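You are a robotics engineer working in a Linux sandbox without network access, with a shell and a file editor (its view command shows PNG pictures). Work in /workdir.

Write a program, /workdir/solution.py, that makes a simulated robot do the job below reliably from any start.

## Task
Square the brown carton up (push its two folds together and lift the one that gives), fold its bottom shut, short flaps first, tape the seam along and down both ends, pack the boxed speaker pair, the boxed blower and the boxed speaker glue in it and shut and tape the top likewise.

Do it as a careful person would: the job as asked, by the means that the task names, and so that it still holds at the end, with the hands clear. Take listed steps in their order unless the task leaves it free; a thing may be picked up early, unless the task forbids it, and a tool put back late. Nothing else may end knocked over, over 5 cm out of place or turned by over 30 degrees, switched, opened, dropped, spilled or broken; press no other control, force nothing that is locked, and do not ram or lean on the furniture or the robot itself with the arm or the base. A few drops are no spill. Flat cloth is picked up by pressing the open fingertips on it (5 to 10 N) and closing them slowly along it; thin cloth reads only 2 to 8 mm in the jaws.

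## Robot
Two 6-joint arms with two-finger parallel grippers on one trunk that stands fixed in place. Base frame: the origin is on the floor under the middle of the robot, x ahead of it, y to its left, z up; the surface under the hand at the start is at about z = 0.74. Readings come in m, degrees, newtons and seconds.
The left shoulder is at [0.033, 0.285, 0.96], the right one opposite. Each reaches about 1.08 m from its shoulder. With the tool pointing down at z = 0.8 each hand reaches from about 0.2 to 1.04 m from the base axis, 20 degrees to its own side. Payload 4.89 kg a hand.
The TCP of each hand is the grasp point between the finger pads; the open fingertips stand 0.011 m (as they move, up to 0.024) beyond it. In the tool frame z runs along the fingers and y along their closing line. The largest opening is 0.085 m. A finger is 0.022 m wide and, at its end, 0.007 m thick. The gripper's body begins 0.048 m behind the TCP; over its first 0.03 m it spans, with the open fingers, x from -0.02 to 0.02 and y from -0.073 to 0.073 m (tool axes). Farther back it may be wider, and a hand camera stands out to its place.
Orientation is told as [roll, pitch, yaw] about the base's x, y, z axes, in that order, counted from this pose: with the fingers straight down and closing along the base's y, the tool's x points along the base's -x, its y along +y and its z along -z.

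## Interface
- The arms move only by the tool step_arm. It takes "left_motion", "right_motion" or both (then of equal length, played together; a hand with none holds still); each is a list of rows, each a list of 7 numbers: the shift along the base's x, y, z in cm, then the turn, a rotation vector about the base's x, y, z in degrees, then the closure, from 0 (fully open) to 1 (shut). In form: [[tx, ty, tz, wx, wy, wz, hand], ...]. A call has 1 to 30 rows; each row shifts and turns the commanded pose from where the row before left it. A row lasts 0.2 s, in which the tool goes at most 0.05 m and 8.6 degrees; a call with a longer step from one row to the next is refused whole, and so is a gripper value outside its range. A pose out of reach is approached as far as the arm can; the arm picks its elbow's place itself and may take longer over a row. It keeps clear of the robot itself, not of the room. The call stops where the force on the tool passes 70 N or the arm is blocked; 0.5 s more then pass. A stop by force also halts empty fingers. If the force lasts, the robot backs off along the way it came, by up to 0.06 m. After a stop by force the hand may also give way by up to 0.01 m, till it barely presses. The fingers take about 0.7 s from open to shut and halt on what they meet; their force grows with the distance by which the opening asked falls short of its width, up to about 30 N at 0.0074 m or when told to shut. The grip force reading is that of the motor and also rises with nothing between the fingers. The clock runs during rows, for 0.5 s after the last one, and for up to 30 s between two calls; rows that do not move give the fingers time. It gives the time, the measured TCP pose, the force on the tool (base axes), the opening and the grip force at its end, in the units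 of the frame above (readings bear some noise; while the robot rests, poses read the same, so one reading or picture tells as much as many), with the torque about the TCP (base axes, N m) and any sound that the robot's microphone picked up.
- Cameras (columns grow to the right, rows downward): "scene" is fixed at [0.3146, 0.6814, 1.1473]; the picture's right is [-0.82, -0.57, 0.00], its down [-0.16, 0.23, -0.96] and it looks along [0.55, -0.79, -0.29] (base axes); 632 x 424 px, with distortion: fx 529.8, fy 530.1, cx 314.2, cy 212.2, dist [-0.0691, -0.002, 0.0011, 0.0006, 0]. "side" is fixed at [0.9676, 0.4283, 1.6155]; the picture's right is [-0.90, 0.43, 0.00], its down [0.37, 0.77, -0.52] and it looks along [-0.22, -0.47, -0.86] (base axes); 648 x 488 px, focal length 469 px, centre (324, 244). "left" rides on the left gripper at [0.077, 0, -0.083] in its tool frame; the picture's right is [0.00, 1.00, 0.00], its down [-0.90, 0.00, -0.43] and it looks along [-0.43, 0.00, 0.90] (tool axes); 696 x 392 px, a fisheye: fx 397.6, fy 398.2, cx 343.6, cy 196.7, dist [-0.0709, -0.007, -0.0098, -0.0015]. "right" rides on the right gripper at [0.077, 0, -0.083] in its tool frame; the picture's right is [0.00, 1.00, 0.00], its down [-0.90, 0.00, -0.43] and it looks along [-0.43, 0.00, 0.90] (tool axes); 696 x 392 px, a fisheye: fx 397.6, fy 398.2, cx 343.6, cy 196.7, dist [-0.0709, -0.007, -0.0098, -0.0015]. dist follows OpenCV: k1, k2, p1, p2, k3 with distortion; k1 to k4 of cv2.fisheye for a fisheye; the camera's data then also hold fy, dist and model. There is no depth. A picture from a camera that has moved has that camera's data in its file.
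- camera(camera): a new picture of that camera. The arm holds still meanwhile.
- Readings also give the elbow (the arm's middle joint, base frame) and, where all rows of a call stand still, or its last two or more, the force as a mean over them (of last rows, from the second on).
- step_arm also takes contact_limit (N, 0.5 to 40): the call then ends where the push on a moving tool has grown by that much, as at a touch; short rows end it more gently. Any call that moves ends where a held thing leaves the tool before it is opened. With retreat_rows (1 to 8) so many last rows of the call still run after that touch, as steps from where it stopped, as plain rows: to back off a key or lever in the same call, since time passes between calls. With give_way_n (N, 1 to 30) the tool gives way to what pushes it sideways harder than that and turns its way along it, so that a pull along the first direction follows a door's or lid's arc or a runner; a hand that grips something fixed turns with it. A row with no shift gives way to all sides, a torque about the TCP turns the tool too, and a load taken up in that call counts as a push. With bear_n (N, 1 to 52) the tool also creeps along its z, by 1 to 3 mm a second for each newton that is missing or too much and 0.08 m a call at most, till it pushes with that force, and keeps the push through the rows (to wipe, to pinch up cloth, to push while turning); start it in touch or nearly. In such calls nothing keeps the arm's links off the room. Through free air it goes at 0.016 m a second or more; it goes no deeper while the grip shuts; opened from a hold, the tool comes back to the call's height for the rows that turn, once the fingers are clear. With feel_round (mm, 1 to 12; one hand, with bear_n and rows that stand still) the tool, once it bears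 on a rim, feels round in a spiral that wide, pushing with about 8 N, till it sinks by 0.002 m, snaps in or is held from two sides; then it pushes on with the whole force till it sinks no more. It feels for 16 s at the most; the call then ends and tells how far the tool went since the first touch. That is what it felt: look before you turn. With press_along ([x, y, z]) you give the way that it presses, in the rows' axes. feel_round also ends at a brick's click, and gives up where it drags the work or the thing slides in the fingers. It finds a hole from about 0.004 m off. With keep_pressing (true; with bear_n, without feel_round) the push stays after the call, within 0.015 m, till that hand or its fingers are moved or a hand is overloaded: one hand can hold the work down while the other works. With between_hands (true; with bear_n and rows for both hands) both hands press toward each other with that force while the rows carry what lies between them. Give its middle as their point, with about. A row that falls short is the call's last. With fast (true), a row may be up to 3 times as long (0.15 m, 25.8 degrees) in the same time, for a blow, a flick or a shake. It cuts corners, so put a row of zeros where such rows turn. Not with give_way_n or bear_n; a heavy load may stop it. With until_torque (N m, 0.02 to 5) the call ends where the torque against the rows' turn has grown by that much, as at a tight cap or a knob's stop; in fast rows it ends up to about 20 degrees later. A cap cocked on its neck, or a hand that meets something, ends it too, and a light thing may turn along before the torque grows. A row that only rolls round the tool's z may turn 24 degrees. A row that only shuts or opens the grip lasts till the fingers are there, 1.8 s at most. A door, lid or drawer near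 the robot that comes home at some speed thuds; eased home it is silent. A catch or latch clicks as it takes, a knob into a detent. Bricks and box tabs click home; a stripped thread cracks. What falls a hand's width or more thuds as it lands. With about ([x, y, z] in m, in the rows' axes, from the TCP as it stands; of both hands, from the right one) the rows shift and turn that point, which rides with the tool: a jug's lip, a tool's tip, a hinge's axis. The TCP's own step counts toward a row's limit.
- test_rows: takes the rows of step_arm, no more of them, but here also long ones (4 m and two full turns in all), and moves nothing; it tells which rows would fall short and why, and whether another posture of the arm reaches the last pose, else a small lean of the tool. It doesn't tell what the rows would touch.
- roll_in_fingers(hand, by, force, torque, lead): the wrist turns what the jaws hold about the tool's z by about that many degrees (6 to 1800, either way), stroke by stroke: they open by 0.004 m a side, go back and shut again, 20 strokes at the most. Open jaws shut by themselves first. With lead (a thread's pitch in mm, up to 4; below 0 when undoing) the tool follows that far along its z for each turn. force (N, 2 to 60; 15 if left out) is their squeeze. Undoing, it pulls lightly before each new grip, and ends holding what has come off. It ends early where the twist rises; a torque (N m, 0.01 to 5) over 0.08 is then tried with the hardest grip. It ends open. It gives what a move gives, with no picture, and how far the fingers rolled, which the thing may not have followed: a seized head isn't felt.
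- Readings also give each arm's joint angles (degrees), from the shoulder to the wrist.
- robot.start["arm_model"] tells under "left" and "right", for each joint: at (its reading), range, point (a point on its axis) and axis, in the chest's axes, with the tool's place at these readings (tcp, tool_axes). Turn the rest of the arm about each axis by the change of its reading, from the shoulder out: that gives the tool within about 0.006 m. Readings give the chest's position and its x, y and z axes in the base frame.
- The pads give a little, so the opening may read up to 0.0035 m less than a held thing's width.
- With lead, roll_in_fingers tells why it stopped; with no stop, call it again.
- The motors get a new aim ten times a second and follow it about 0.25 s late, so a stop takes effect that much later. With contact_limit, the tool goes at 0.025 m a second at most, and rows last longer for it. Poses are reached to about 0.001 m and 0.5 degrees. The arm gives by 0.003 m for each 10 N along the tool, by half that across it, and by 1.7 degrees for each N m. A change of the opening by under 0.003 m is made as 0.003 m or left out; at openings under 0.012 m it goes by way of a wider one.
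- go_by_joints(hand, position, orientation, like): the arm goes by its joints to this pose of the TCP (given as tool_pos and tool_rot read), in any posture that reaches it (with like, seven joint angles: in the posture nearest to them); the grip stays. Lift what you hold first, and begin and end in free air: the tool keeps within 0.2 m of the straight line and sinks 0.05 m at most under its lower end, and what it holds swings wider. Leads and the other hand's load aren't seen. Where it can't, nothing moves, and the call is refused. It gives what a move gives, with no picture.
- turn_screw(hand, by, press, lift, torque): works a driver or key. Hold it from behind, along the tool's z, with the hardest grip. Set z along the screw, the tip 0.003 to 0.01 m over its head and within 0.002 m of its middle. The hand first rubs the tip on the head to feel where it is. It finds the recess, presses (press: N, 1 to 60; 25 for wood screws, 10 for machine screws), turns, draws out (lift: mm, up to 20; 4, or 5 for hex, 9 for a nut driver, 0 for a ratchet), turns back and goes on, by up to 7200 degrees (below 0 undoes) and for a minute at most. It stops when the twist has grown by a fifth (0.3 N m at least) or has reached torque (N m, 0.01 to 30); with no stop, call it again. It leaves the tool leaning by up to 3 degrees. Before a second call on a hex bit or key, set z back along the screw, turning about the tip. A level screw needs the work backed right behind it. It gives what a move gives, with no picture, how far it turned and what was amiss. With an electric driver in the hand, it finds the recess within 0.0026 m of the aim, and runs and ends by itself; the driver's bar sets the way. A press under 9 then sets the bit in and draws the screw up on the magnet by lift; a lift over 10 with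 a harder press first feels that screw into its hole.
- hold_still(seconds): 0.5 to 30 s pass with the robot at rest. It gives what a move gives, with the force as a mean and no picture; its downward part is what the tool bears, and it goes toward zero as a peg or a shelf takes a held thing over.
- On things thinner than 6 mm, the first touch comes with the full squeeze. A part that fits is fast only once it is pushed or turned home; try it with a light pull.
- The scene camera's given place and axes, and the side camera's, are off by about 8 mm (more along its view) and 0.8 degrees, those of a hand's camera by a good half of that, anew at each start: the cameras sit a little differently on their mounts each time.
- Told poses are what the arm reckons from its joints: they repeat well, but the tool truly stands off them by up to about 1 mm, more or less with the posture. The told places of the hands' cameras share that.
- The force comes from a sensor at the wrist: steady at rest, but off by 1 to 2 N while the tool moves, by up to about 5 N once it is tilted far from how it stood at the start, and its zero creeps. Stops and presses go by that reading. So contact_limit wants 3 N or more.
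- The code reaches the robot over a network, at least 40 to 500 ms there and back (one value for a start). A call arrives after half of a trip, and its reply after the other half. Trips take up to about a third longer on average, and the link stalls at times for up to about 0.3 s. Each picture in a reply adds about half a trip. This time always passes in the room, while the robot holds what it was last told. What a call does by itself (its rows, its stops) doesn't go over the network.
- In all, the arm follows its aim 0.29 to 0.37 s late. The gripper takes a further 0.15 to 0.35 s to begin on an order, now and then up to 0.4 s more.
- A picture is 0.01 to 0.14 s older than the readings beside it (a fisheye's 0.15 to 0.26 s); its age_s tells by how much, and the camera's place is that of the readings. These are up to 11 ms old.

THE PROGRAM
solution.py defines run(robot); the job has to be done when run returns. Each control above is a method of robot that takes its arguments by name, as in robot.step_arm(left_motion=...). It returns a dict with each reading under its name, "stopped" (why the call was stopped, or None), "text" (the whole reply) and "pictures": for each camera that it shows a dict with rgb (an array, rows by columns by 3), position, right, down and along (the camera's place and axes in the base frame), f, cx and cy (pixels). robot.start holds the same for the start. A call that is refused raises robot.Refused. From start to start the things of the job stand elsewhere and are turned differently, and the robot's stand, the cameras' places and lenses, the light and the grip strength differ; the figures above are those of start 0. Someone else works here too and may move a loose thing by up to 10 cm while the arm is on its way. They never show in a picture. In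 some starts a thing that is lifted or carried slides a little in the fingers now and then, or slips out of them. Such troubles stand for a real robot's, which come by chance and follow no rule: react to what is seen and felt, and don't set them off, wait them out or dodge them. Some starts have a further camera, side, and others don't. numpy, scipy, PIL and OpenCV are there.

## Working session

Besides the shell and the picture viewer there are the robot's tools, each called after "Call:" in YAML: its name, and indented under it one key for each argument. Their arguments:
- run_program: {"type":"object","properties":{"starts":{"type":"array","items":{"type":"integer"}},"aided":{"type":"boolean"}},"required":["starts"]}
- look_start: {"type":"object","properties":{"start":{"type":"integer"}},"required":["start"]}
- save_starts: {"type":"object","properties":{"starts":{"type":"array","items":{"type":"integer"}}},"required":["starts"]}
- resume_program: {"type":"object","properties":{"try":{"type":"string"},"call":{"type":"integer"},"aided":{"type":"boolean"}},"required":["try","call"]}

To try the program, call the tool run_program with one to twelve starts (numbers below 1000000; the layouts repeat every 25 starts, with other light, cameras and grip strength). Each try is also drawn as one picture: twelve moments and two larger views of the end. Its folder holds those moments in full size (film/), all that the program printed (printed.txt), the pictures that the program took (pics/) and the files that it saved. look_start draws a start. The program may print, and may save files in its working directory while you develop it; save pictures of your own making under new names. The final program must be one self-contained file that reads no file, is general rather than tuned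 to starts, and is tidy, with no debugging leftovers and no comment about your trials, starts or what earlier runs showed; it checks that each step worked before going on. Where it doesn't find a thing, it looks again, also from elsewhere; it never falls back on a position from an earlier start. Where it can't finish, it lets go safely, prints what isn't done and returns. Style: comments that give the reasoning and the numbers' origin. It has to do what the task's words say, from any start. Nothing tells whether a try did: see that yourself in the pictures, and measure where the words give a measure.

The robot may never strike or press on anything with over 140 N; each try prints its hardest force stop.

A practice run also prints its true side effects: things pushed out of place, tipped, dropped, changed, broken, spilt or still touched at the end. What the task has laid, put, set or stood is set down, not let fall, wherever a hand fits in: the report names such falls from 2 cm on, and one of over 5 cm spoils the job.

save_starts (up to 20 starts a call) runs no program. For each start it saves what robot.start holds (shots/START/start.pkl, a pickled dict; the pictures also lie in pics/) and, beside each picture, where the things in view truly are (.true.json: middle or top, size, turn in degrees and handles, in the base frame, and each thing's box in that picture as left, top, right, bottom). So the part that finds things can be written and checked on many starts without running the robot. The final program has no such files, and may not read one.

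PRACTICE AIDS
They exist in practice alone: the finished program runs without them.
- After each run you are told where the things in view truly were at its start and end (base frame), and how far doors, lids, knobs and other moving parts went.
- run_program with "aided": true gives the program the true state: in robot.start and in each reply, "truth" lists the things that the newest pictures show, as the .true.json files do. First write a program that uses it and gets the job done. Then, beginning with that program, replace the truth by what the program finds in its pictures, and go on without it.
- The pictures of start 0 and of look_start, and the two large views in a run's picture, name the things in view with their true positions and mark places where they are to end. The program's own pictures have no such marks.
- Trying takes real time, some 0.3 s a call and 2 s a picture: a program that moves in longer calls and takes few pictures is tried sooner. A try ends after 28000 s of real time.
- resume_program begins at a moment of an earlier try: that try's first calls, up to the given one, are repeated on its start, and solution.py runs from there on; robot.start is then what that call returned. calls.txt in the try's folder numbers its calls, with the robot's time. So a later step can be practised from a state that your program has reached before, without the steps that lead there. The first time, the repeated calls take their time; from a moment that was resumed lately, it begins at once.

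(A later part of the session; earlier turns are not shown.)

```bash
cd /workdir && wc -l src/*.py && cat src/a_base.py src/b_arms.py
```

```text
   66 src/a_base.py
  226 src/b_arms.py
   13 src/build.py
   65 src/c_things.py
   76 src/d_eyes0.py
  190 src/f_fold.py
  200 src/g_tools.py
   78 src/h_plan.py
  109 src/i_job.py
   75 src/z_dev.py
 1098 total
"""Squares up a flat carton, tapes its bottom, packs three boxes into it and tapes its top."""
import math
import re
from collections import namedtuple

import cv2
import numpy as np
from scipy.spatial.transform import Rotation

# ---------------------------------------------------------------------------------------------
# Geometry. Lengths are in metres, angles in degrees, forces in newtons.
# ---------------------------------------------------------------------------------------------

X, Y, Z = np.eye(3)
TABLE = 0.74  # height of the table top, from the robot's description


class Trouble(Exception):
    """A step did not go as planned. Whoever catches it looks again before going on."""


def vec(*values):
    return np.array(values, float)


def norm(v):
    return np.linalg.norm(v, axis=-1)


def unit(v):
    return v / norm(v)[..., None]


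def sin(angle):
    return math.sin(math.radians(angle))


def cos(angle):
    return math.cos(math.radians(angle))


def bearing(v):
    return math.degrees(math.atan2(v[1], v[0]))


def nearest_angle(angle, like, period):
    """The one of angle + k * period that lies nearest to like."""
    return (angle - like + period / 2) % period - period / 2 + like


def rotation(rotation_vector):
    return Rotation.from_rotvec(rotation_vector, degrees=True).as_matrix()


def rot(axis, angle):
    return rotation(axis * angle)


def turn_between(R0, R1):
    return Rotation.from_matrix(R1 @ R0.T).as_rotvec(degrees=True)


def blend(a, b, share):
    return a + (b - a) * share


# ---------------------------------------------------------------------------------------------
# The arms
# ---------------------------------------------------------------------------------------------

HANDS = ('left', 'right')
SIDE = {'left': 1, 'right': -1}
DOWN = np.diag([-1.0, 1.0, -1.0])  # tool axes at roll = pitch = yaw = 0
MIRROR = np.diag([1.0, -1.0, 1.0])
WIDE = 0.085                       # the largest opening
SHOULDER = vec(0.06, -0.42, 0.96)  # where the right arm's first two axes cross (arm_model)
STRETCH = 0.805                    # upper arm and forearm add up to 0.817; keep a little in hand

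# A pose of a hand: TCP, tool axes, opening, and the least number of rows to get there.
# What is left as None stays as it was.
Pose = namedtuple('Pose', 'p R width rows', defaults=(None, None, None, 1))


def tips(point, R, width, edge=0.0):
    """The pose that has the fingertips at point; edge picks a spot along their 22 mm width.

    The tips stand 11 mm beyond the TCP when open and swing out to 24.5 mm as they shut.
    """
    length = 0.0245 - 0.0135 * (width / WIDE) ** 2.2
    return Pose(point - R @ vec(edge, 0, length), R, width)


def raised(pose, height):
    return pose._replace(p=pose.p + height * Z)


def posture(hand, pose):
    """The arm's heading and three wrist angles at a pose, and the span from shoulder to wrist.

    From arm_model: the wrist's centre lies 0.242 behind the TCP and 0.134 beside the plane of the
    arm, and the forearm ends 0.1 short of it. The left arm is the mirror image of the right.
    """
    p, R = (MIRROR @ pose.p, MIRROR @ pose.R @ MIRROR) if hand == 'left' else pose[:2]
    wrist = p - 0.242 * R[:, 2] - SHOULDER
    heading = bearing(wrist) - math.degrees(math.asin(min(1, 0.134 / norm(wrist[:2]))))
    ahead, beside = rot(Z, heading)[:, :2].T
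    link = unit(np.cross(R[:, 2], beside))
    pitch = bearing((link @ ahead, -link[2]))
    swing = math.degrees(math.acos(R[:, 2] @ beside))
    spin = bearing((-link @ R[:, 0], np.cross(R[:, 0], link) @ R[:, 2]))
    forearm = wrist - 0.1 * link
    return vec(heading, pitch, swing, spin), math.hypot(forearm @ ahead, forearm[2])


def axes_of(hand, angles):
    """The tool axes that belong to the angles of posture()."""
    R = rot(Z, angles[0]) @ rot(Y, angles[1]) @ rot(X, 90 - angles[2]) @ DOWN @ rot(Z, angles[3])
    return MIRROR @ R @ MIRROR if hand == 'left' else R


def span(hand, pose):
    return posture(hand, pose)[1]


def outward(hand, point):
    """The level direction from a hand's shoulder to a point."""
    shoulder = MIRROR @ SHOULDER if hand == 'left' else SHOULDER
    return unit((point - shoulder) * vec(1, 1, 0))


def within_reach(hand, pose):
    """The pose, drawn toward the shoulder as far as is needed to reach it."""
    for _ in range(3):
        excess = span(hand, pose) - STRETCH
        if excess > 0:
            pose = pose._replace(p=pose.p - excess * outward(hand, pose.p))
    return pose


def between(hand, a, b, count):
    """count poses from just after a up to b. Wide turns follow the joints, to stay in their range."""
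    shares = np.arange(1, count + 1) / count
    turn = turn_between(a.R, b.R)
    first, last = posture(hand, a)[0], posture(hand, b)[0]
    if norm(turn) > 40 or abs(last[3] - first[3]) > 180:
        axes = [axes_of(hand, blend(first, last, k)) for k in shares]
    else:
        axes = [rotation(turn * k) @ a.R for k in shares]
    return [Pose(blend(a.p, b.p, k), R, b.width) for k, R in zip(shares, axes)]


def rows_needed(hand, a, b, step, turn):
    axes = [a.R] + [pose.R for pose in between(hand, a, b, 10)]
    angle = 10.3 * max(norm(turn_between(u, v)) for u, v in zip(axes, axes[1:]))
    return max(b.rows, math.ceil(norm(b.p - a.p) / step - 1e-6), math.ceil(angle / turn - 1e-6))


class Arms:
    """Moves the hands through absolute poses and keeps what they feel and hear."""

    def __init__(self, robot):
        self.robot = robot
        self.reading = robot.start
        self.aim = {hand: self.measured(hand)._replace(width=WIDE) for hand in HANDS}
        self.holding = set()  # the hands that carry something
        self.heard = ''

    def measured(self, hand):
        R = Rotation.from_euler('xyz', self.reading[hand + '_tool_rot'], degrees=True).as_matrix()
        return Pose(vec(*self.reading[hand + '_tool_pos']), R @ DOWN, self.opening(hand))

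    def opening(self, hand):
        return self.reading[hand + '_width']

    def force(self, hand):
        return vec(*self.reading[hand + '_wrist_force'])

    def adopt(self, hand):
        """Take the measured pose as the aim, as the robot does after a stop."""
        self.aim[hand] = self.measured(hand)._replace(width=self.aim[hand].width)

    def rest(self):
        """Stand still for a moment, so that poses and forces read steady."""
        self.reading = self.robot.hold_still(seconds=0.5)

    def move(self, left=None, right=None, step=0.04, turn=8.0, **options):
        """Move through poses, by at most step and turn a row. Tells whether a touch ended it.

        Paths of equal length are played in time with each other.
        """
        paths = {hand: [path] if isinstance(path, Pose) else path
                 for hand, path in zip(HANDS, (left, right)) if path}
        rows = self.split(paths, step, turn)
        while rows[next(iter(rows))]:
            stopped = self.play({hand: poses[:30] for hand, poses in rows.items()}, options)
            done = 30
            if stopped and 'left the tool' in stopped and not self.holding:
                # The robot takes a flap that springs off the fingers for a lost load.
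                done = int(re.search(r'row (\d+)', stopped).group(1)) - 1 if 'row' in stopped else 0
                left_over = {hand: poses[min(done, len(poses) - 1):] for hand, poses in rows.items()}
                rows, done = self.split(left_over, step, turn), 0
            elif stopped and 'contact_limit' in options and 'changed by' in stopped:
                return True
            elif stopped:
                raise Trouble(stopped)
            rows = {hand: poses[done:] for hand, poses in rows.items()}
        return False

    def both(self, *pairs, **options):
        """Move both hands through pairs of poses, each given by hand."""
        return self.move(*([pair[hand] for pair in pairs] for hand in HANDS), **options)

    def one(self, hand, *poses, **options):
        return self.move(**{hand: list(poses)}, **options)

    def shift(self, hand, offset, **options):
        return self.one(hand, Pose(self.aim[hand].p + offset), **options)

    def set_opening(self, hand, width):
        self.one(hand, Pose(width=width, rows=5))

    def split(self, paths, step, turn):
        """One pose a row for each hand. A row out of reach would end the call, so none is."""
        legs = {}
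        for hand, path in paths.items():
            stops = [self.aim[hand]]
            for pose in path:
                filled = [old if new is None else new for old, new in zip(stops[-1], pose)]
                stops.append(within_reach(hand, Pose(*filled)))
                # Quick moves go through free air and may be cut short; slow ones may not.
                if step < 0.015 and norm(stops[-1].p - filled[0]) > 0.004:
                    raise Trouble(f'{filled[0].round(2)} is too far for the {hand} hand')
            legs[hand] = list(zip(stops, stops[1:]))
        counts = {hand: [max(1, rows_needed(hand, a, b, step, turn)) for a, b in legs[hand]] for hand in legs}
        if len({len(c) for c in counts.values()}) == 1:
            counts = dict.fromkeys(legs, np.max(list(counts.values()), axis=0))
        rows = {hand: [within_reach(hand, pose) for (a, b), count in zip(legs[hand], counts[hand])
                       for pose in between(hand, a, b, count)] for hand in legs}
        longest = max(map(len, rows.values()))
        return {hand: poses + poses[-1:] * (longest - len(poses)) for hand, poses in rows.items()}

    def play(self, rows, options):
        """One call of step_arm. Gives the reason why it stopped, if it did."""
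        motions = {}
        for hand, poses in rows.items():
            motions[hand + '_motion'] = [
                [float(v) for v in (*100 * (b.p - a.p), *turn_between(a.R, b.R), 1 - b.width / WIDE)]
                for a, b in zip([self.aim[hand]] + poses, poses)]
        self.reading = self.robot.step_arm(**motions, **options)
        self.heard += ' '.join(re.findall(r'heard: .*', self.reading['text']))
        stopped = self.reading['stopped']
        for hand, poses in rows.items():
            self.aim[hand], there = poses[-1], self.measured(hand)
            if stopped or 'bear_n' in options:
                self.adopt(hand)
            elif norm(there.p - poses[-1].p) > 0.02 or norm(turn_between(there.R, poses[-1].R)) > 10:
                self.adopt(hand)
                stopped = f'the {hand} hand fell short of its aim'
        return stopped

    def press(self, hand, way, force, zero, stiffness=3300, most=0.02):
        """Move a hand along way until it pushes with that force. zero: its reading in free air.

        The stiffness (N/m) is the arm's own unless what it pushes on gives more.
        """
        gone = 0.0
        for _ in range(12):
            missing = force + (self.force(hand) - zero) @ way
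            if abs(missing) < max(1.2, 0.15 * force):
                return gone
            step = np.clip(missing / stiffness, -0.005, 0.005)
            gone += step
            if gone > most:
                break
            self.shift(hand, step * way, step=0.003)
        if missing > force / 2:
            raise Trouble(f'the {hand} hand found nothing to press on')
        return gone

    def squeeze(self, poses_at, gap, across, force, zero, least=-0.012):
        """Narrow poses_at(gap) until the hands press toward each other with force. Gives the gap."""
        while True:
            felt = (self.force('left') - self.force('right') - zero) @ across / 2
            if felt > 0.85 * force:
                return gap
            # Each arm gives 0.15 mm a newton across the tool.
            gap -= np.clip((force - felt) * 0.00016, 0.0005, 0.004)
            if gap < least:
                raise Trouble('nothing lies between the hands')
            self.both(poses_at(gap), step=0.002)
```

```bash
cd /workdir && cat src/c_things.py src/d_eyes0.py src/z_dev.py src/build.py
```

```text
# ---------------------------------------------------------------------------------------------
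# The things of the job, by their catalogue measures
# ---------------------------------------------------------------------------------------------

BOARD = 0.003                  # thickness of the card
LENGTH, WIDTH = 0.22, 0.15     # the carton's inside
HEIGHT = 0.102                 # from hinge to hinge of a long wall
FLAP = 0.076
TUCK = 0.004                   # the short flaps hinge this much lower, to lie under the long ones
END, FLANK = (LENGTH + BOARD) / 2, (WIDTH + BOARD) / 2  # from the middle to the flaps' hinges

# Boxes in the order of packing: length, width, height.
BOXES = {'speaker pair': vec(0.15, 0.052, 0.03),
         'blower': vec(0.078, 0.056, 0.03),
         'speaker glue': vec(0.05, 0.05, 0.036)}

# The tape gun lies on its side. In its frame x runs to the nose and z along the roll's axis.
GUN_HEIGHT = 0.029             # of that frame over the table
HANDLE = vec(-0.0885, -0.0175, 0)
ROLL, ROLL_RADIUS = vec(0.035, 0.008, 0), 0.054
ROLLER, ROLLER_RADIUS = vec(0.1415, -0.0505, 0), 0.012


class Place(namedtuple('Place', 'x y heading')):
    """Where something stands on the table."""

    @property
    def Q(self):
        return rot(Z, self.heading)

    def at(self, x, y, z):
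        """A point given in the thing's own axes, with z counted from the table."""
        return vec(self.x, self.y, TABLE) + self.Q @ vec(x, y, z)

    def toward(self, other, share):
        return Place(*blend(vec(*self), vec(*other), share))


class Carton(namedtuple('Carton', 'stance place corner flaps', defaults=(90.0, (0.0,) * 4))):
    """The carton as it is now.

    stance: 'lying' on a long wall, 'upended' on its open top flaps, or 'upright' on its bottom.
    place:  lying, the middle of its left fold, with x along the tube and away from the robot;
            standing, its middle, with x along the seam and away from the robot.
    corner: the angle between the walls, about 2 when flat and 90 when square.
    flaps:  how far those on top are folded in: right, far, left, near.
    """

    @property
    def Q(self):
        return self.place.Q

    @property
    def rim(self):
        """The height of the long flaps' hinges over the table, when it stands."""
        return HEIGHT + (FLAP - 0.001 if self.stance == 'upended' else BOARD / 2)

    def at(self, x, y, z):
        """A point in the standing carton's axes, with z counted from its rim."""
        return self.place.at(x, y, self.rim + z)


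RIGHT, FAR, LEFT, NEAR = range(4)


CAMERA_AT = vec(0.077, 0, -0.083)
CAMERA_AXES = Rotation.from_matrix(np.column_stack([Y, vec(-0.903, 0, -0.43), vec(-0.43, 0, 0.903)])).as_matrix()


def view(eye, target, spin=0):
    """The open hand's pose that has its camera at eye, looking at target, fingers beyond it."""
    along = unit(target - eye)
    right = unit(np.cross(Z, along))
    R = np.column_stack([right, np.cross(along, right), along]) @ rot(Z, spin) @ CAMERA_AXES.T
    return Pose(eye - R @ CAMERA_AT, R, WIDE)


class Table:
    def __init__(self, x, y): self.x, self.y = x, y
    def edge(self, y): return self.x
    def margin(self, points): return np.minimum(points[..., 0] - self.x, self.y - points[..., 1])


EDGES = {}
class Eyes:
    """dev stand-in: takes the pictures, but answers from the truth"""
    def __init__(self, arms):
        self.arms = arms
    def shoot(self, tag, guess=None, **poses):
        arms = self.arms
        poses = {h: p._replace(width=None) if h in arms.holding else p for h, p in poses.items()}
        arms.move(**poses); arms.rest()
        pics = {}
        for h in poses:
            if h not in arms.holding:
                arms.adopt(h); pics[h] = arms.robot.camera(camera=h)['pictures'][h]
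        DEV.record(tag, guess, pics, {h: tuple(arms.measured(h)) for h in HANDS})
    def survey(self):
        def up(x, y, z, yaw, lean=0): return Pose(vec(x, y, z), rot(Z, yaw) @ rot(Y, -lean) @ DOWN, WIDE)
        self.shoot('survey', left=up(0.6, 0.22, 1.1, 0), right=up(0.6, -0.42, 1.1, 0))
        self.shoot('survey', left=up(0.76, 0.2, 1.05, -50), right=up(0.74, -0.52, 1.05, 60))
        c = DEV.carton('lying', 0).place; t = c.at(0, -0.185, 0)
        self.shoot('calib', left=view(t + vec(-0.1, 0.12, 0.38), t), right=up(0.6, -0.62, 1.05, 0))
        self.shoot('calib', left=view(t + vec(-0.2, 0.05, 0.33), t, 60))
        self.shoot('calib', left=up(0.62, 0.25, 1.05, 0), right=view(t + vec(-0.12, -0.05, 0.38), t))
        self.shoot('calib', right=view(t + vec(-0.05, -0.2, 0.33), t, 70))
        return Table(*DEV.edges()), DEV.carton('lying', 0), DEV.boxes(BOXES), DEV.gun()
    def carton(self, guess):
        if guess.stance == 'lying':
            at = guess.place.at; t = at(0, -0.11 - 0.075 * cos(guess.corner), 0.06 * sin(guess.corner))
            poses = dict(left=view(at(-0.2, 0.1, 0.38), t), right=view(at(-0.2, -0.4, 0.38), t))
        else:
            t = guess.at(0, 0, -0.02); Q = rot(Z, -22)
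            poses = dict(left=view(t + Q @ vec(-0.2, 0.22, 0.3), t), right=view(t + Q @ vec(-0.13, -0.27, 0.3), t))
        self.shoot('carton', tuple(guess), **{h: p for h, p in poses.items() if h not in self.arms.holding})
        found = DEV.carton(guess.stance, guess.place.heading)
        DEV.say('look', found)
        return found
    def boxes(self, boxes, name):
        t = boxes[name].at(0, 0, 0.03)
        self.shoot('boxes', dict(boxes), left=view(t - 0.17 * outward('left', t) + 0.3 * Z, t))
        found = DEV.boxes(boxes); DEV.say(name, boxes[name], found[name])
        return found
    def gun(self, guess):
        self.shoot('gun', guess, right=view(guess.at(-0.15, 0, 0.35), guess.at(0, 0, 0.03)))
        return DEV.gun()
    def grip(self, guess):
        hand = Pose(vec(0.66, -0.4, 1.0), rot(Y, -30) @ DOWN)
        t = hand.p + vec(0.08, 0, 0)
        self.shoot('grip', guess, left=view(t + vec(-0.04, 0.36, 0.12), t), right=hand)
        self.arms.move(left=Pose(vec(0.66, 0.15, 1.15), rot(Z, -60) @ DOWN))
        return DEV.grip(self.arms)
    def packed(self, carton, name):
        self.shoot('packed', (tuple(carton), name), left=view(carton.at(-0.06, 0, 0.24), carton.at(0.04, 0, -0.07)))
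        t = DEV.T['boxed ' + name]; DEV.say(name, carton.Q.T @ (vec(*t['centre']) - carton.at(0, 0, 0)), t['yaw'], t['tilt'])
    def tape(self, carton):
        t = carton.at(END, 0, -0.02)
        self.shoot('tape', tuple(carton), right=view(carton.at(0.25, -0.22, 0.12), t))
        self.arms.move(right=Pose(carton.at(0, -0.28, 0.2), DOWN))


import pickle, io, base64, sys, traceback
class Dev:
    """wraps the robot: counts calls, keeps the truth, saves pictures and states"""
    def __init__(s, robot, calls=0):
        s.r = robot; s.start = robot.start; s.calls = calls; s.T = {}; s.n = 0; s.take(robot.start); s.clock = 0
    def take(s, rep):
        for t in rep.get('truth') or []: s.T[t['name']] = t
        s.clock = rep.get('clock', getattr(s, 'clock', 0))
        return rep
    def __getattr__(s, name):
        def call(**kw):
            s.calls += 1; rep = s.take(getattr(s.r, name)(**kw))
            if name == 'step_arm':
                f = sys._getframe(1); names = []
                while f and len(names) < 2:
                    if f.f_code.co_name not in ('play', 'move', 'both', 'one', 'shift', 'set_opening'): names.append('%s:%d' % (f.f_code.co_name, f.f_lineno))
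                    f = f.f_back
                hs = [h for h in HANDS if h + '_motion' in kw]
                with open('trace.txt', 'a') as o:
                    o.write('%d %s %s %s %s %s\n' % (s.calls, '<'.join(names), ' '.join('%s p%s F%s w%.3f' % (h[0].upper(), np.round(rep[h + '_tool_pos'], 3).tolist(), np.round(rep[h + '_wrist_force']).astype(int).tolist(), rep[h + '_width']) for h in hs).replace(', ', ','), s.brief(), (rep['stopped'] or '')[:60], ' '.join(re.findall(r'heard: .*', rep['text']))))
            return rep
        return call
    def now(s, n): return s.T.get('brown carton ' + n, {}).get('now', -1)
    def brief(s):
        c = s.T.get('brown carton')
        if not c: return ''
        return 'C%s y%.0f t%.0f a%.0f b%s t%s' % (str(c['centre']).replace(' ', ''), c['yaw'], c['tilt'], 180 - s.now('back wall'), *['/'.join('%.0f' % s.now(w + ' ' + e + ' flap') for w in ws) for e, ws in (('bottom', ('front', 'right', 'back', 'left')), ('top', ('front', 'left', 'back', 'right')))])
    def say(s, *a):
        def f(x):
            if isinstance(x, float): return '%.3f' % x if abs(x) < 1.5 else '%.1f' % x
            if isinstance(x, (tuple, list, np.ndarray)): return '(' + ' '.join(f(v) for v in x) + ')'
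            return str(x)
        print('[%d]' % s.calls, *[f(x) for x in a])
    def record(s, tag, guess, pics, poses):
        def plain(x): return tuple(plain(v) for v in x) if isinstance(x, tuple) else {k: plain(v) for k, v in x.items()} if isinstance(x, dict) else x
        pickle.dump(dict(tag=tag, guess=plain(guess), pics=pics, poses=poses, truth=s.T), open('rec_%04d_%s.pkl' % (s.calls, tag), 'wb'))
    def carton(s, stance, like):
        c = s.T['brown carton']; f = vec(*c['centre']); a = 180 - s.now('back wall')
        if stance == 'lying':
            h = c['yaw'] + 90
            return Carton(stance, Place(*(f + rot(Z, h) @ Y * 0.11)[:2], h), a)
        m = (f + vec(*s.T['brown carton back wall']['centre'])) / 2
        e, ws = ('bottom', ('front', 'right', 'back', 'left')) if stance == 'upended' else ('top', ('front', 'left', 'back', 'right'))
        return Carton(stance, Place(m[0], m[1], nearest_angle(c['yaw'], like, 180)), a if stance == 'upended' else 180 - a, tuple(s.now(w + ' ' + e + ' flap') for w in ws))
    def place(s, n): return Place(*s.T[n]['centre'][:2], s.T[n]['yaw'])
    def boxes(s, names): return {n: s.place('boxed ' + n) for n in names}
    def gun(s): return s.place('red tape gun')
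    def grip(s, arms):
        g = s.T['red tape gun']; p, R, *_ = arms.measured('right'); v = R[:, 1]
        d = vec(*g['centre']) - vec(*g['handles'][0]); u = unit(d - v * (d @ v))
        G = np.column_stack([u, v, np.cross(u, v)]); pl = G.T @ (p - vec(*g['centre'])); Rl = G.T @ R
        s.say('grip', pl, bearing((-Rl[2, 2], Rl[0, 2]))); pl[1] = HANDLE[1]
        return Pose(pl, Rl)
    def edges(s):
        c = s.start['left_tool_pos']; c = s.T['brown carton']['centre']
        return min(EDGE_TABLE, key=lambda e: norm(vec(*e[0]) - c[:2]))[1]
class P(pickle.Pickler):
    def persistent_id(s, o):
        if isinstance(o, Dev): return 'DEV'
        if isinstance(o, type) and globals().get(o.__name__) is o and o.__module__ == __name__: return o.__name__
class U(pickle.Unpickler):
    def persistent_load(s, n): return globals()[n]
def run(robot):
    global DEV
    DEV = Dev(robot, FROM_CALL)
    if STATE: job, T = U(io.BytesIO(base64.b64decode(STATE))).load(); DEV.T = {**T, **DEV.T}
    else: job = Job(DEV)
    for i, (name, step) in enumerate(job.steps()):
        if i < FIRST: continue
        with open('state_%02d_%d.pkl' % (i, DEV.calls), 'wb') as o: P(o).dump((job, DEV.T))
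        if i >= LAST: break
        DEV.say('STEP %d' % i, name, 't=%.0f' % DEV.clock)
        try: step()
        except Trouble as e:
            DEV.say('TROUBLE', e, [(f.name, f.lineno) for f in traceback.extract_tb(e.__traceback__)][1:]); return
"""build.py [try step] [-last N]: writes ../solution.py (dev build)"""
import sys,glob,base64,re,os,json
a=sys.argv[1:]; last=99
if '-last' in a: i=a.index('-last'); last=int(a[i+1]); del a[i:i+2]
os.chdir(os.path.dirname(os.path.abspath(__file__)))
src=''.join(open(f).read() for f in sorted(glob.glob('[a-y]_*.py')))
state,first,call='',0,0
if a:
    d=glob.glob('../runs/%03d_*'%int(a[0]))[0]; first=int(a[1]); f=glob.glob(d+'/state_%02d_*.pkl'%first)[0]
    call=int(re.search(r'_(\d+)\.pkl',f).group(1)); state=base64.b64encode(open(f,'rb').read()).decode()
    print('resume',os.path.basename(d),call)
src+='\n\n'+open('z_dev.py').read()+f'FIRST, LAST, FROM_CALL = {first}, {last}, {call}\nSTATE = {state!r}\nEDGE_TABLE = {json.load(open("edges.json"))}\n'
open('../solution.py','w').write(src); compile(src,'s','exec')
```

```bash
cd /workdir && cat src/f_fold.py
```

```text
# ---------------------------------------------------------------------------------------------
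# Handling the carton
# ---------------------------------------------------------------------------------------------

def fold_finger(place, hand, y, z, lean=0):
    """A shut hand beside the lying carton, with the edge of its tips at y and its camera outward."""
    s = SIDE[hand]
    return tips(place.at(0, y, z), place.Q @ rot(X, -s * lean) @ rot(Z, -90 * s) @ DOWN, 0.0, -0.011)


def open_up(arms, place, goal):
    """Push the flat carton's folds together, bring it to goal, and lift the right fold."""
    flat = LENGTH + WIDTH

    def fingers(place, gap, z=0.001):
        return {'left': fold_finger(place, 'left', gap, z), 'right': fold_finger(place, 'right', -flat - gap, z)}

    arms.both(fingers(place, 0.009, 0.12), fingers(place, 0.009, 0.05))
    zero = arms.force('left') - arms.force('right')
    arms.both(fingers(place, 0.009), step=0.005, contact_limit=6)
    if max(arms.aim[hand].p[2] - fingers(place, 0)[hand].p[2] for hand in HANDS) > 0.003:
        raise Trouble('a finger came down on something beside the folds')
    arms.both(fingers(place, 0.002), step=0.003)
    gap = arms.squeeze(lambda gap: fingers(place, gap), 0.002, place.Q @ Y, 12, zero)
    arms.both(*[fingers(place.toward(goal, k), gap, 0.002) for k in np.linspace(0, 1, 9)],
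              fingers(goal, gap), step=0.012, turn=3)
    # Friction at the fingertip has to raise the fold, so the push must be firm.
    gap = arms.squeeze(lambda gap: fingers(goal, gap), gap, goal.Q @ Y, 42, zero, least=-0.016)
    arms.shift('right', 0.02 * Z, step=0.002)
    if (arms.force('left') - arms.force('right') - zero) @ goal.Q @ Y / 2 > 32:
        raise Trouble('the fold did not give')

    def under_fold(angle):
        """The right finger against the rising fold, 6 mm above its tip and 2 mm into it."""
        return fold_finger(goal, 'right', -LENGTH - WIDTH * cos(angle) - BOARD * sin(angle) + 0.002,
                           BOARD + WIDTH * sin(angle) - BOARD * cos(angle) - 0.006)

    arms.move(fold_finger(goal, 'left', -0.002, 0.001)._replace(rows=4), under_fold(18)._replace(rows=4))
    arms.move(right=[under_fold(angle) for angle in range(25, 61, 7)], step=0.01)
    arms.move(left=fold_finger(goal, 'left', -0.005, 0.014, 35), step=0.01, turn=4)
    # Card springs back by about half, so 100 degrees leave it standing at about 50.
    arms.move(right=[under_fold(angle) for angle in (*range(65, 101, 5), *range(90, 39, -10))], step=0.01)
    arms.move(Pose(arms.aim['left'].p + goal.Q @ vec(0, 0.04, 0.06)),
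              Pose(arms.aim['right'].p + goal.Q @ vec(0, -0.06, 0.08)), step=0.02)


def overbend(arms, carton, furthest):
    """Push the lying carton past square, so that it springs back to square.

    The right hand takes the upper right edge between its tips, which also keeps the carton down.
    """
    place, width = carton.place, 0.03

    def cradle(angle, depth=0.0):
        R = rot(X, min(50, 90 - angle / 2)) @ DOWN
        downward, normal = -R[:, 1], vec(0, -sin(angle), -cos(angle))
        # One tip lies on the top wall; slide it along until the other lies on the side wall.
        along = (BOARD - width * (downward @ normal) - BOARD * normal[2]) / normal[1]
        upper = vec(0, -LENGTH - WIDTH * cos(angle) + along, 2 * BOARD + WIDTH * sin(angle))
        return tips(place.at(*(upper + downward * width / 2 + R[:, 2] * depth)), place.Q @ R, width)

    now = carton.corner
    stop = fold_finger(place, 'left', 0.002, 0.006, 35)
    arms.move([fold_finger(place, 'left', 0.06, 0.14, 35), fold_finger(place, 'left', 0.02, 0.04, 35), stop],
              [raised(cradle(now, -0.09), 0.05), cradle(now, -0.07), cradle(now, -0.02)], step=0.025)
    arms.move(right=cradle(now), step=0.005)
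    arms.move(right=[cradle(angle) for angle in np.linspace(now, 95, 8)] + [cradle(102, 0.002)], step=0.01)
    arms.shift('left', place.Q @ vec(0, 0.13, 0.1), step=0.02)
    arms.move(right=[cradle(angle, 0.002) for angle in np.linspace(102, furthest, 5)], step=0.006)
    arms.move(right=[cradle(angle, 0.001) for angle in np.linspace(furthest, 90, 6)]
              + [cradle(85, -0.003), cradle(80, -0.003), cradle(75, -0.05)], step=0.01)


def quarter_turn(arms, start, start_height, goal, goal_height, half, clear):
    """Take the carton between both hands and tip it a quarter turn away from the robot.

    Its middle goes from start to goal by way of the height clear; half is half its width. Each
    hand touches with both tips, 60 mm apart, which keeps it from swinging.
    """
    def hands(place, z, share, gap):
        poses = {}
        for (hand, s), pitch in zip(SIDE.items(), (65, 55)):
            R = place.Q @ rot(Y, 90 * share - pitch) @ rot(X, -40 * s) @ rot(Z, -90 * s) @ DOWN
            poses[hand] = tips(place.at(0, s * (half + gap), z), R, 0.06, -0.011)
        return poses

    arms.both(hands(start, start_height + 0.12, 0, 0.06), hands(start, start_height, 0, 0.025))
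    zero = arms.force('left') - arms.force('right')
    arms.both(hands(start, start_height, 0, 0.001), step=0.005)
    # 9 N carry its 1 N with much to spare and do not bend the walls.
    gap = arms.squeeze(lambda gap: hands(start, start_height, 0, gap), 0.001, start.Q @ Y, 9, zero)
    arms.both(hands(start, clear, 0, gap), step=0.02)
    arms.both(*[hands(start.toward(goal, k), clear, k, gap) for k in np.linspace(0, 1, 16)])
    arms.both(hands(goal, goal_height + 0.01, 1, gap), step=0.015)
    arms.both(hands(goal, goal_height - 0.002, 1, gap), step=0.004)
    arms.both(hands(goal, goal_height - 0.002, 1, 0.012), step=0.005)
    arms.both(hands(goal, goal_height + 0.03, 0.8, 0.035), hands(goal, goal_height + 0.12, 0.3, 0.07))


def swivel(arms, carton, goal):
    """Pinch both raised short flaps and set the carton down at goal. This keeps it square."""
    def hands(share, z, width, rows=1):
        now = carton._replace(place=carton.place.toward(goal, share))
        poses = {}
        for hand, s in SIDE.items():
            R = now.Q @ rot(X, 0 if s > 0 else 15) @ rot(Z, 90) @ DOWN
            poses[hand] = tips(now.at(-s * END, 0, z), R, 0.03)._replace(width=width, rows=rows)
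        return poses

    arms.both(hands(0, 0.115, 0.04), hands(0, 0.095, 0.04))
    if arms.both(hands(0, 0.04, 0.04), step=0.005, contact_limit=6):
        raise Trouble('a finger came down on a flap')
    arms.both(hands(0, 0.04, 0.0, 6))
    if not all(0.0005 < arms.opening(hand) < 0.008 for hand in HANDS):
        raise Trouble('a short flap is not between the fingers')
    arms.both(*[hands(k, 0.044, 0.0) for k in np.linspace(0, 1, 15)], hands(1, 0.04, 0.0))
    arms.both(hands(1, 0.04, 0.03, 4), hands(1, 0.105, 0.03), step=0.02)


def bend_short_flaps(arms, carton):
    """Fold both short flaps in at once, so that the pushes cancel and the light carton stays put."""
    def hands(angle, gap=0.0, up=0.0):
        poses = {}
        for hand, s in SIDE.items():
            # Leaning apart keeps the wrists clear of each other.
            ahead = -10 if s > 0 else 10 * min(1, angle / 60)
            R = carton.Q @ rot(X, -15 * s) @ rot(Y, ahead) @ rot(Z, 90 * s) @ DOWN
            off = BOARD / 2 + gap + 0.007 * cos(angle) + 0.004 * sin(angle)
            x, z = END - 0.052 * sin(angle) + off * cos(angle), 0.052 * cos(angle) + off * sin(angle)
            poses[hand] = tips(carton.at(-s * x, -s * 0.009, z - TUCK + up), R, 0.0)
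        return poses

    arms.both(hands(0, 0.015, 0.06))
    if arms.both(hands(0, 0.015), step=0.005, contact_limit=6):
        raise Trouble('a finger came down on a flap')
    arms.both(*[hands(angle) for angle in range(0, 101, 10)], step=0.008)
    arms.both(hands(90), hands(75), hands(60), hands(45), hands(45, up=0.07), step=0.015)


def crease_near_flap(arms, carton):
    """Pinch the near flap flat against its wall. Only from that far does it spring back to level."""
    R = carton.Q @ rot(Z, 90) @ DOWN

    def astride(width, z, outside=0.005, rows=1):
        return tips(carton.at(-END - BOARD / 2 - outside + width / 2, 0, z), R, width)._replace(rows=rows)

    arms.move(left=[astride(0.048, 0.11), astride(0.048, 0.06)])
    if arms.move(left=astride(0.048, -0.032), step=0.005, contact_limit=12):
        raise Trouble('a finger came down on the rim')
    arms.move(left=[astride(0.03, -0.032, 0, 4), astride(0.01, -0.032, 0, 8)])
    arms.move(left=astride(0.058, -0.032, rows=5))
    arms.move(left=astride(0.058, 0.1), step=0.02)


def fold_long_flaps(arms, carton):
    """Hold the far flap down and fold the long flaps over it, the left one first.

    The hand that is not folding presses on the carton, which would otherwise slide away.
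    """
    Q = carton.Q

    def on_far_flap(z):
        """One tip on the far rim and the other, a little lower, on the flap."""
        return tips(carton.at(END - 0.023, -0.022, z - TUCK), Q @ rot(X, 5) @ rot(Y, -3) @ rot(Z, 90) @ DOWN, 0.036)

    def on_long_flap(hand, angle, gap=0.0, up=0.0):
        s = SIDE[hand]
        R = Q @ rot(Y, -20 if s > 0 else 0) @ rot(X, -s * (30 if s > 0 else 35)) @ DOWN
        off = BOARD / 2 + gap + 0.006 * cos(angle) + 0.004 * sin(angle)
        y, z = FLANK - 0.056 * sin(angle) + off * cos(angle), 0.056 * cos(angle) + off * sin(angle)
        return tips(carton.at(0.04, s * y, z + up), R, 0.0)

    def fold(hand):
        arms.one(hand, on_long_flap(hand, 0, 0.03, 0.06), on_long_flap(hand, 0, 0.012), step=0.025)
        zero = arms.force(hand)
        if arms.one(hand, *[on_long_flap(hand, angle) for angle in range(0, 86, 5)], step=0.005, contact_limit=12):
            raise Trouble(f'the {hand} flap is caught on a short flap')
        return zero

    arms.move(right=[on_far_flap(0.11), on_far_flap(0.07)])
    zero = arms.force('right')
    arms.move(right=on_far_flap(0.004), step=0.008)
    arms.press('right', -Z, 18, zero)
    arms.press('left', -Z, 15, fold('left'))
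    arms.move(right=[on_far_flap(0.01), on_far_flap(0.11)], step=0.015)
    arms.press('right', -Z, 8, fold('right'))
    arms.both(*[{hand: on_long_flap(hand, angle, up=up) for hand in HANDS}
                for angle, up in ((80, 0), (65, 0), (50, 0), (35, 0), (35, 0.06))], step=0.012)
```

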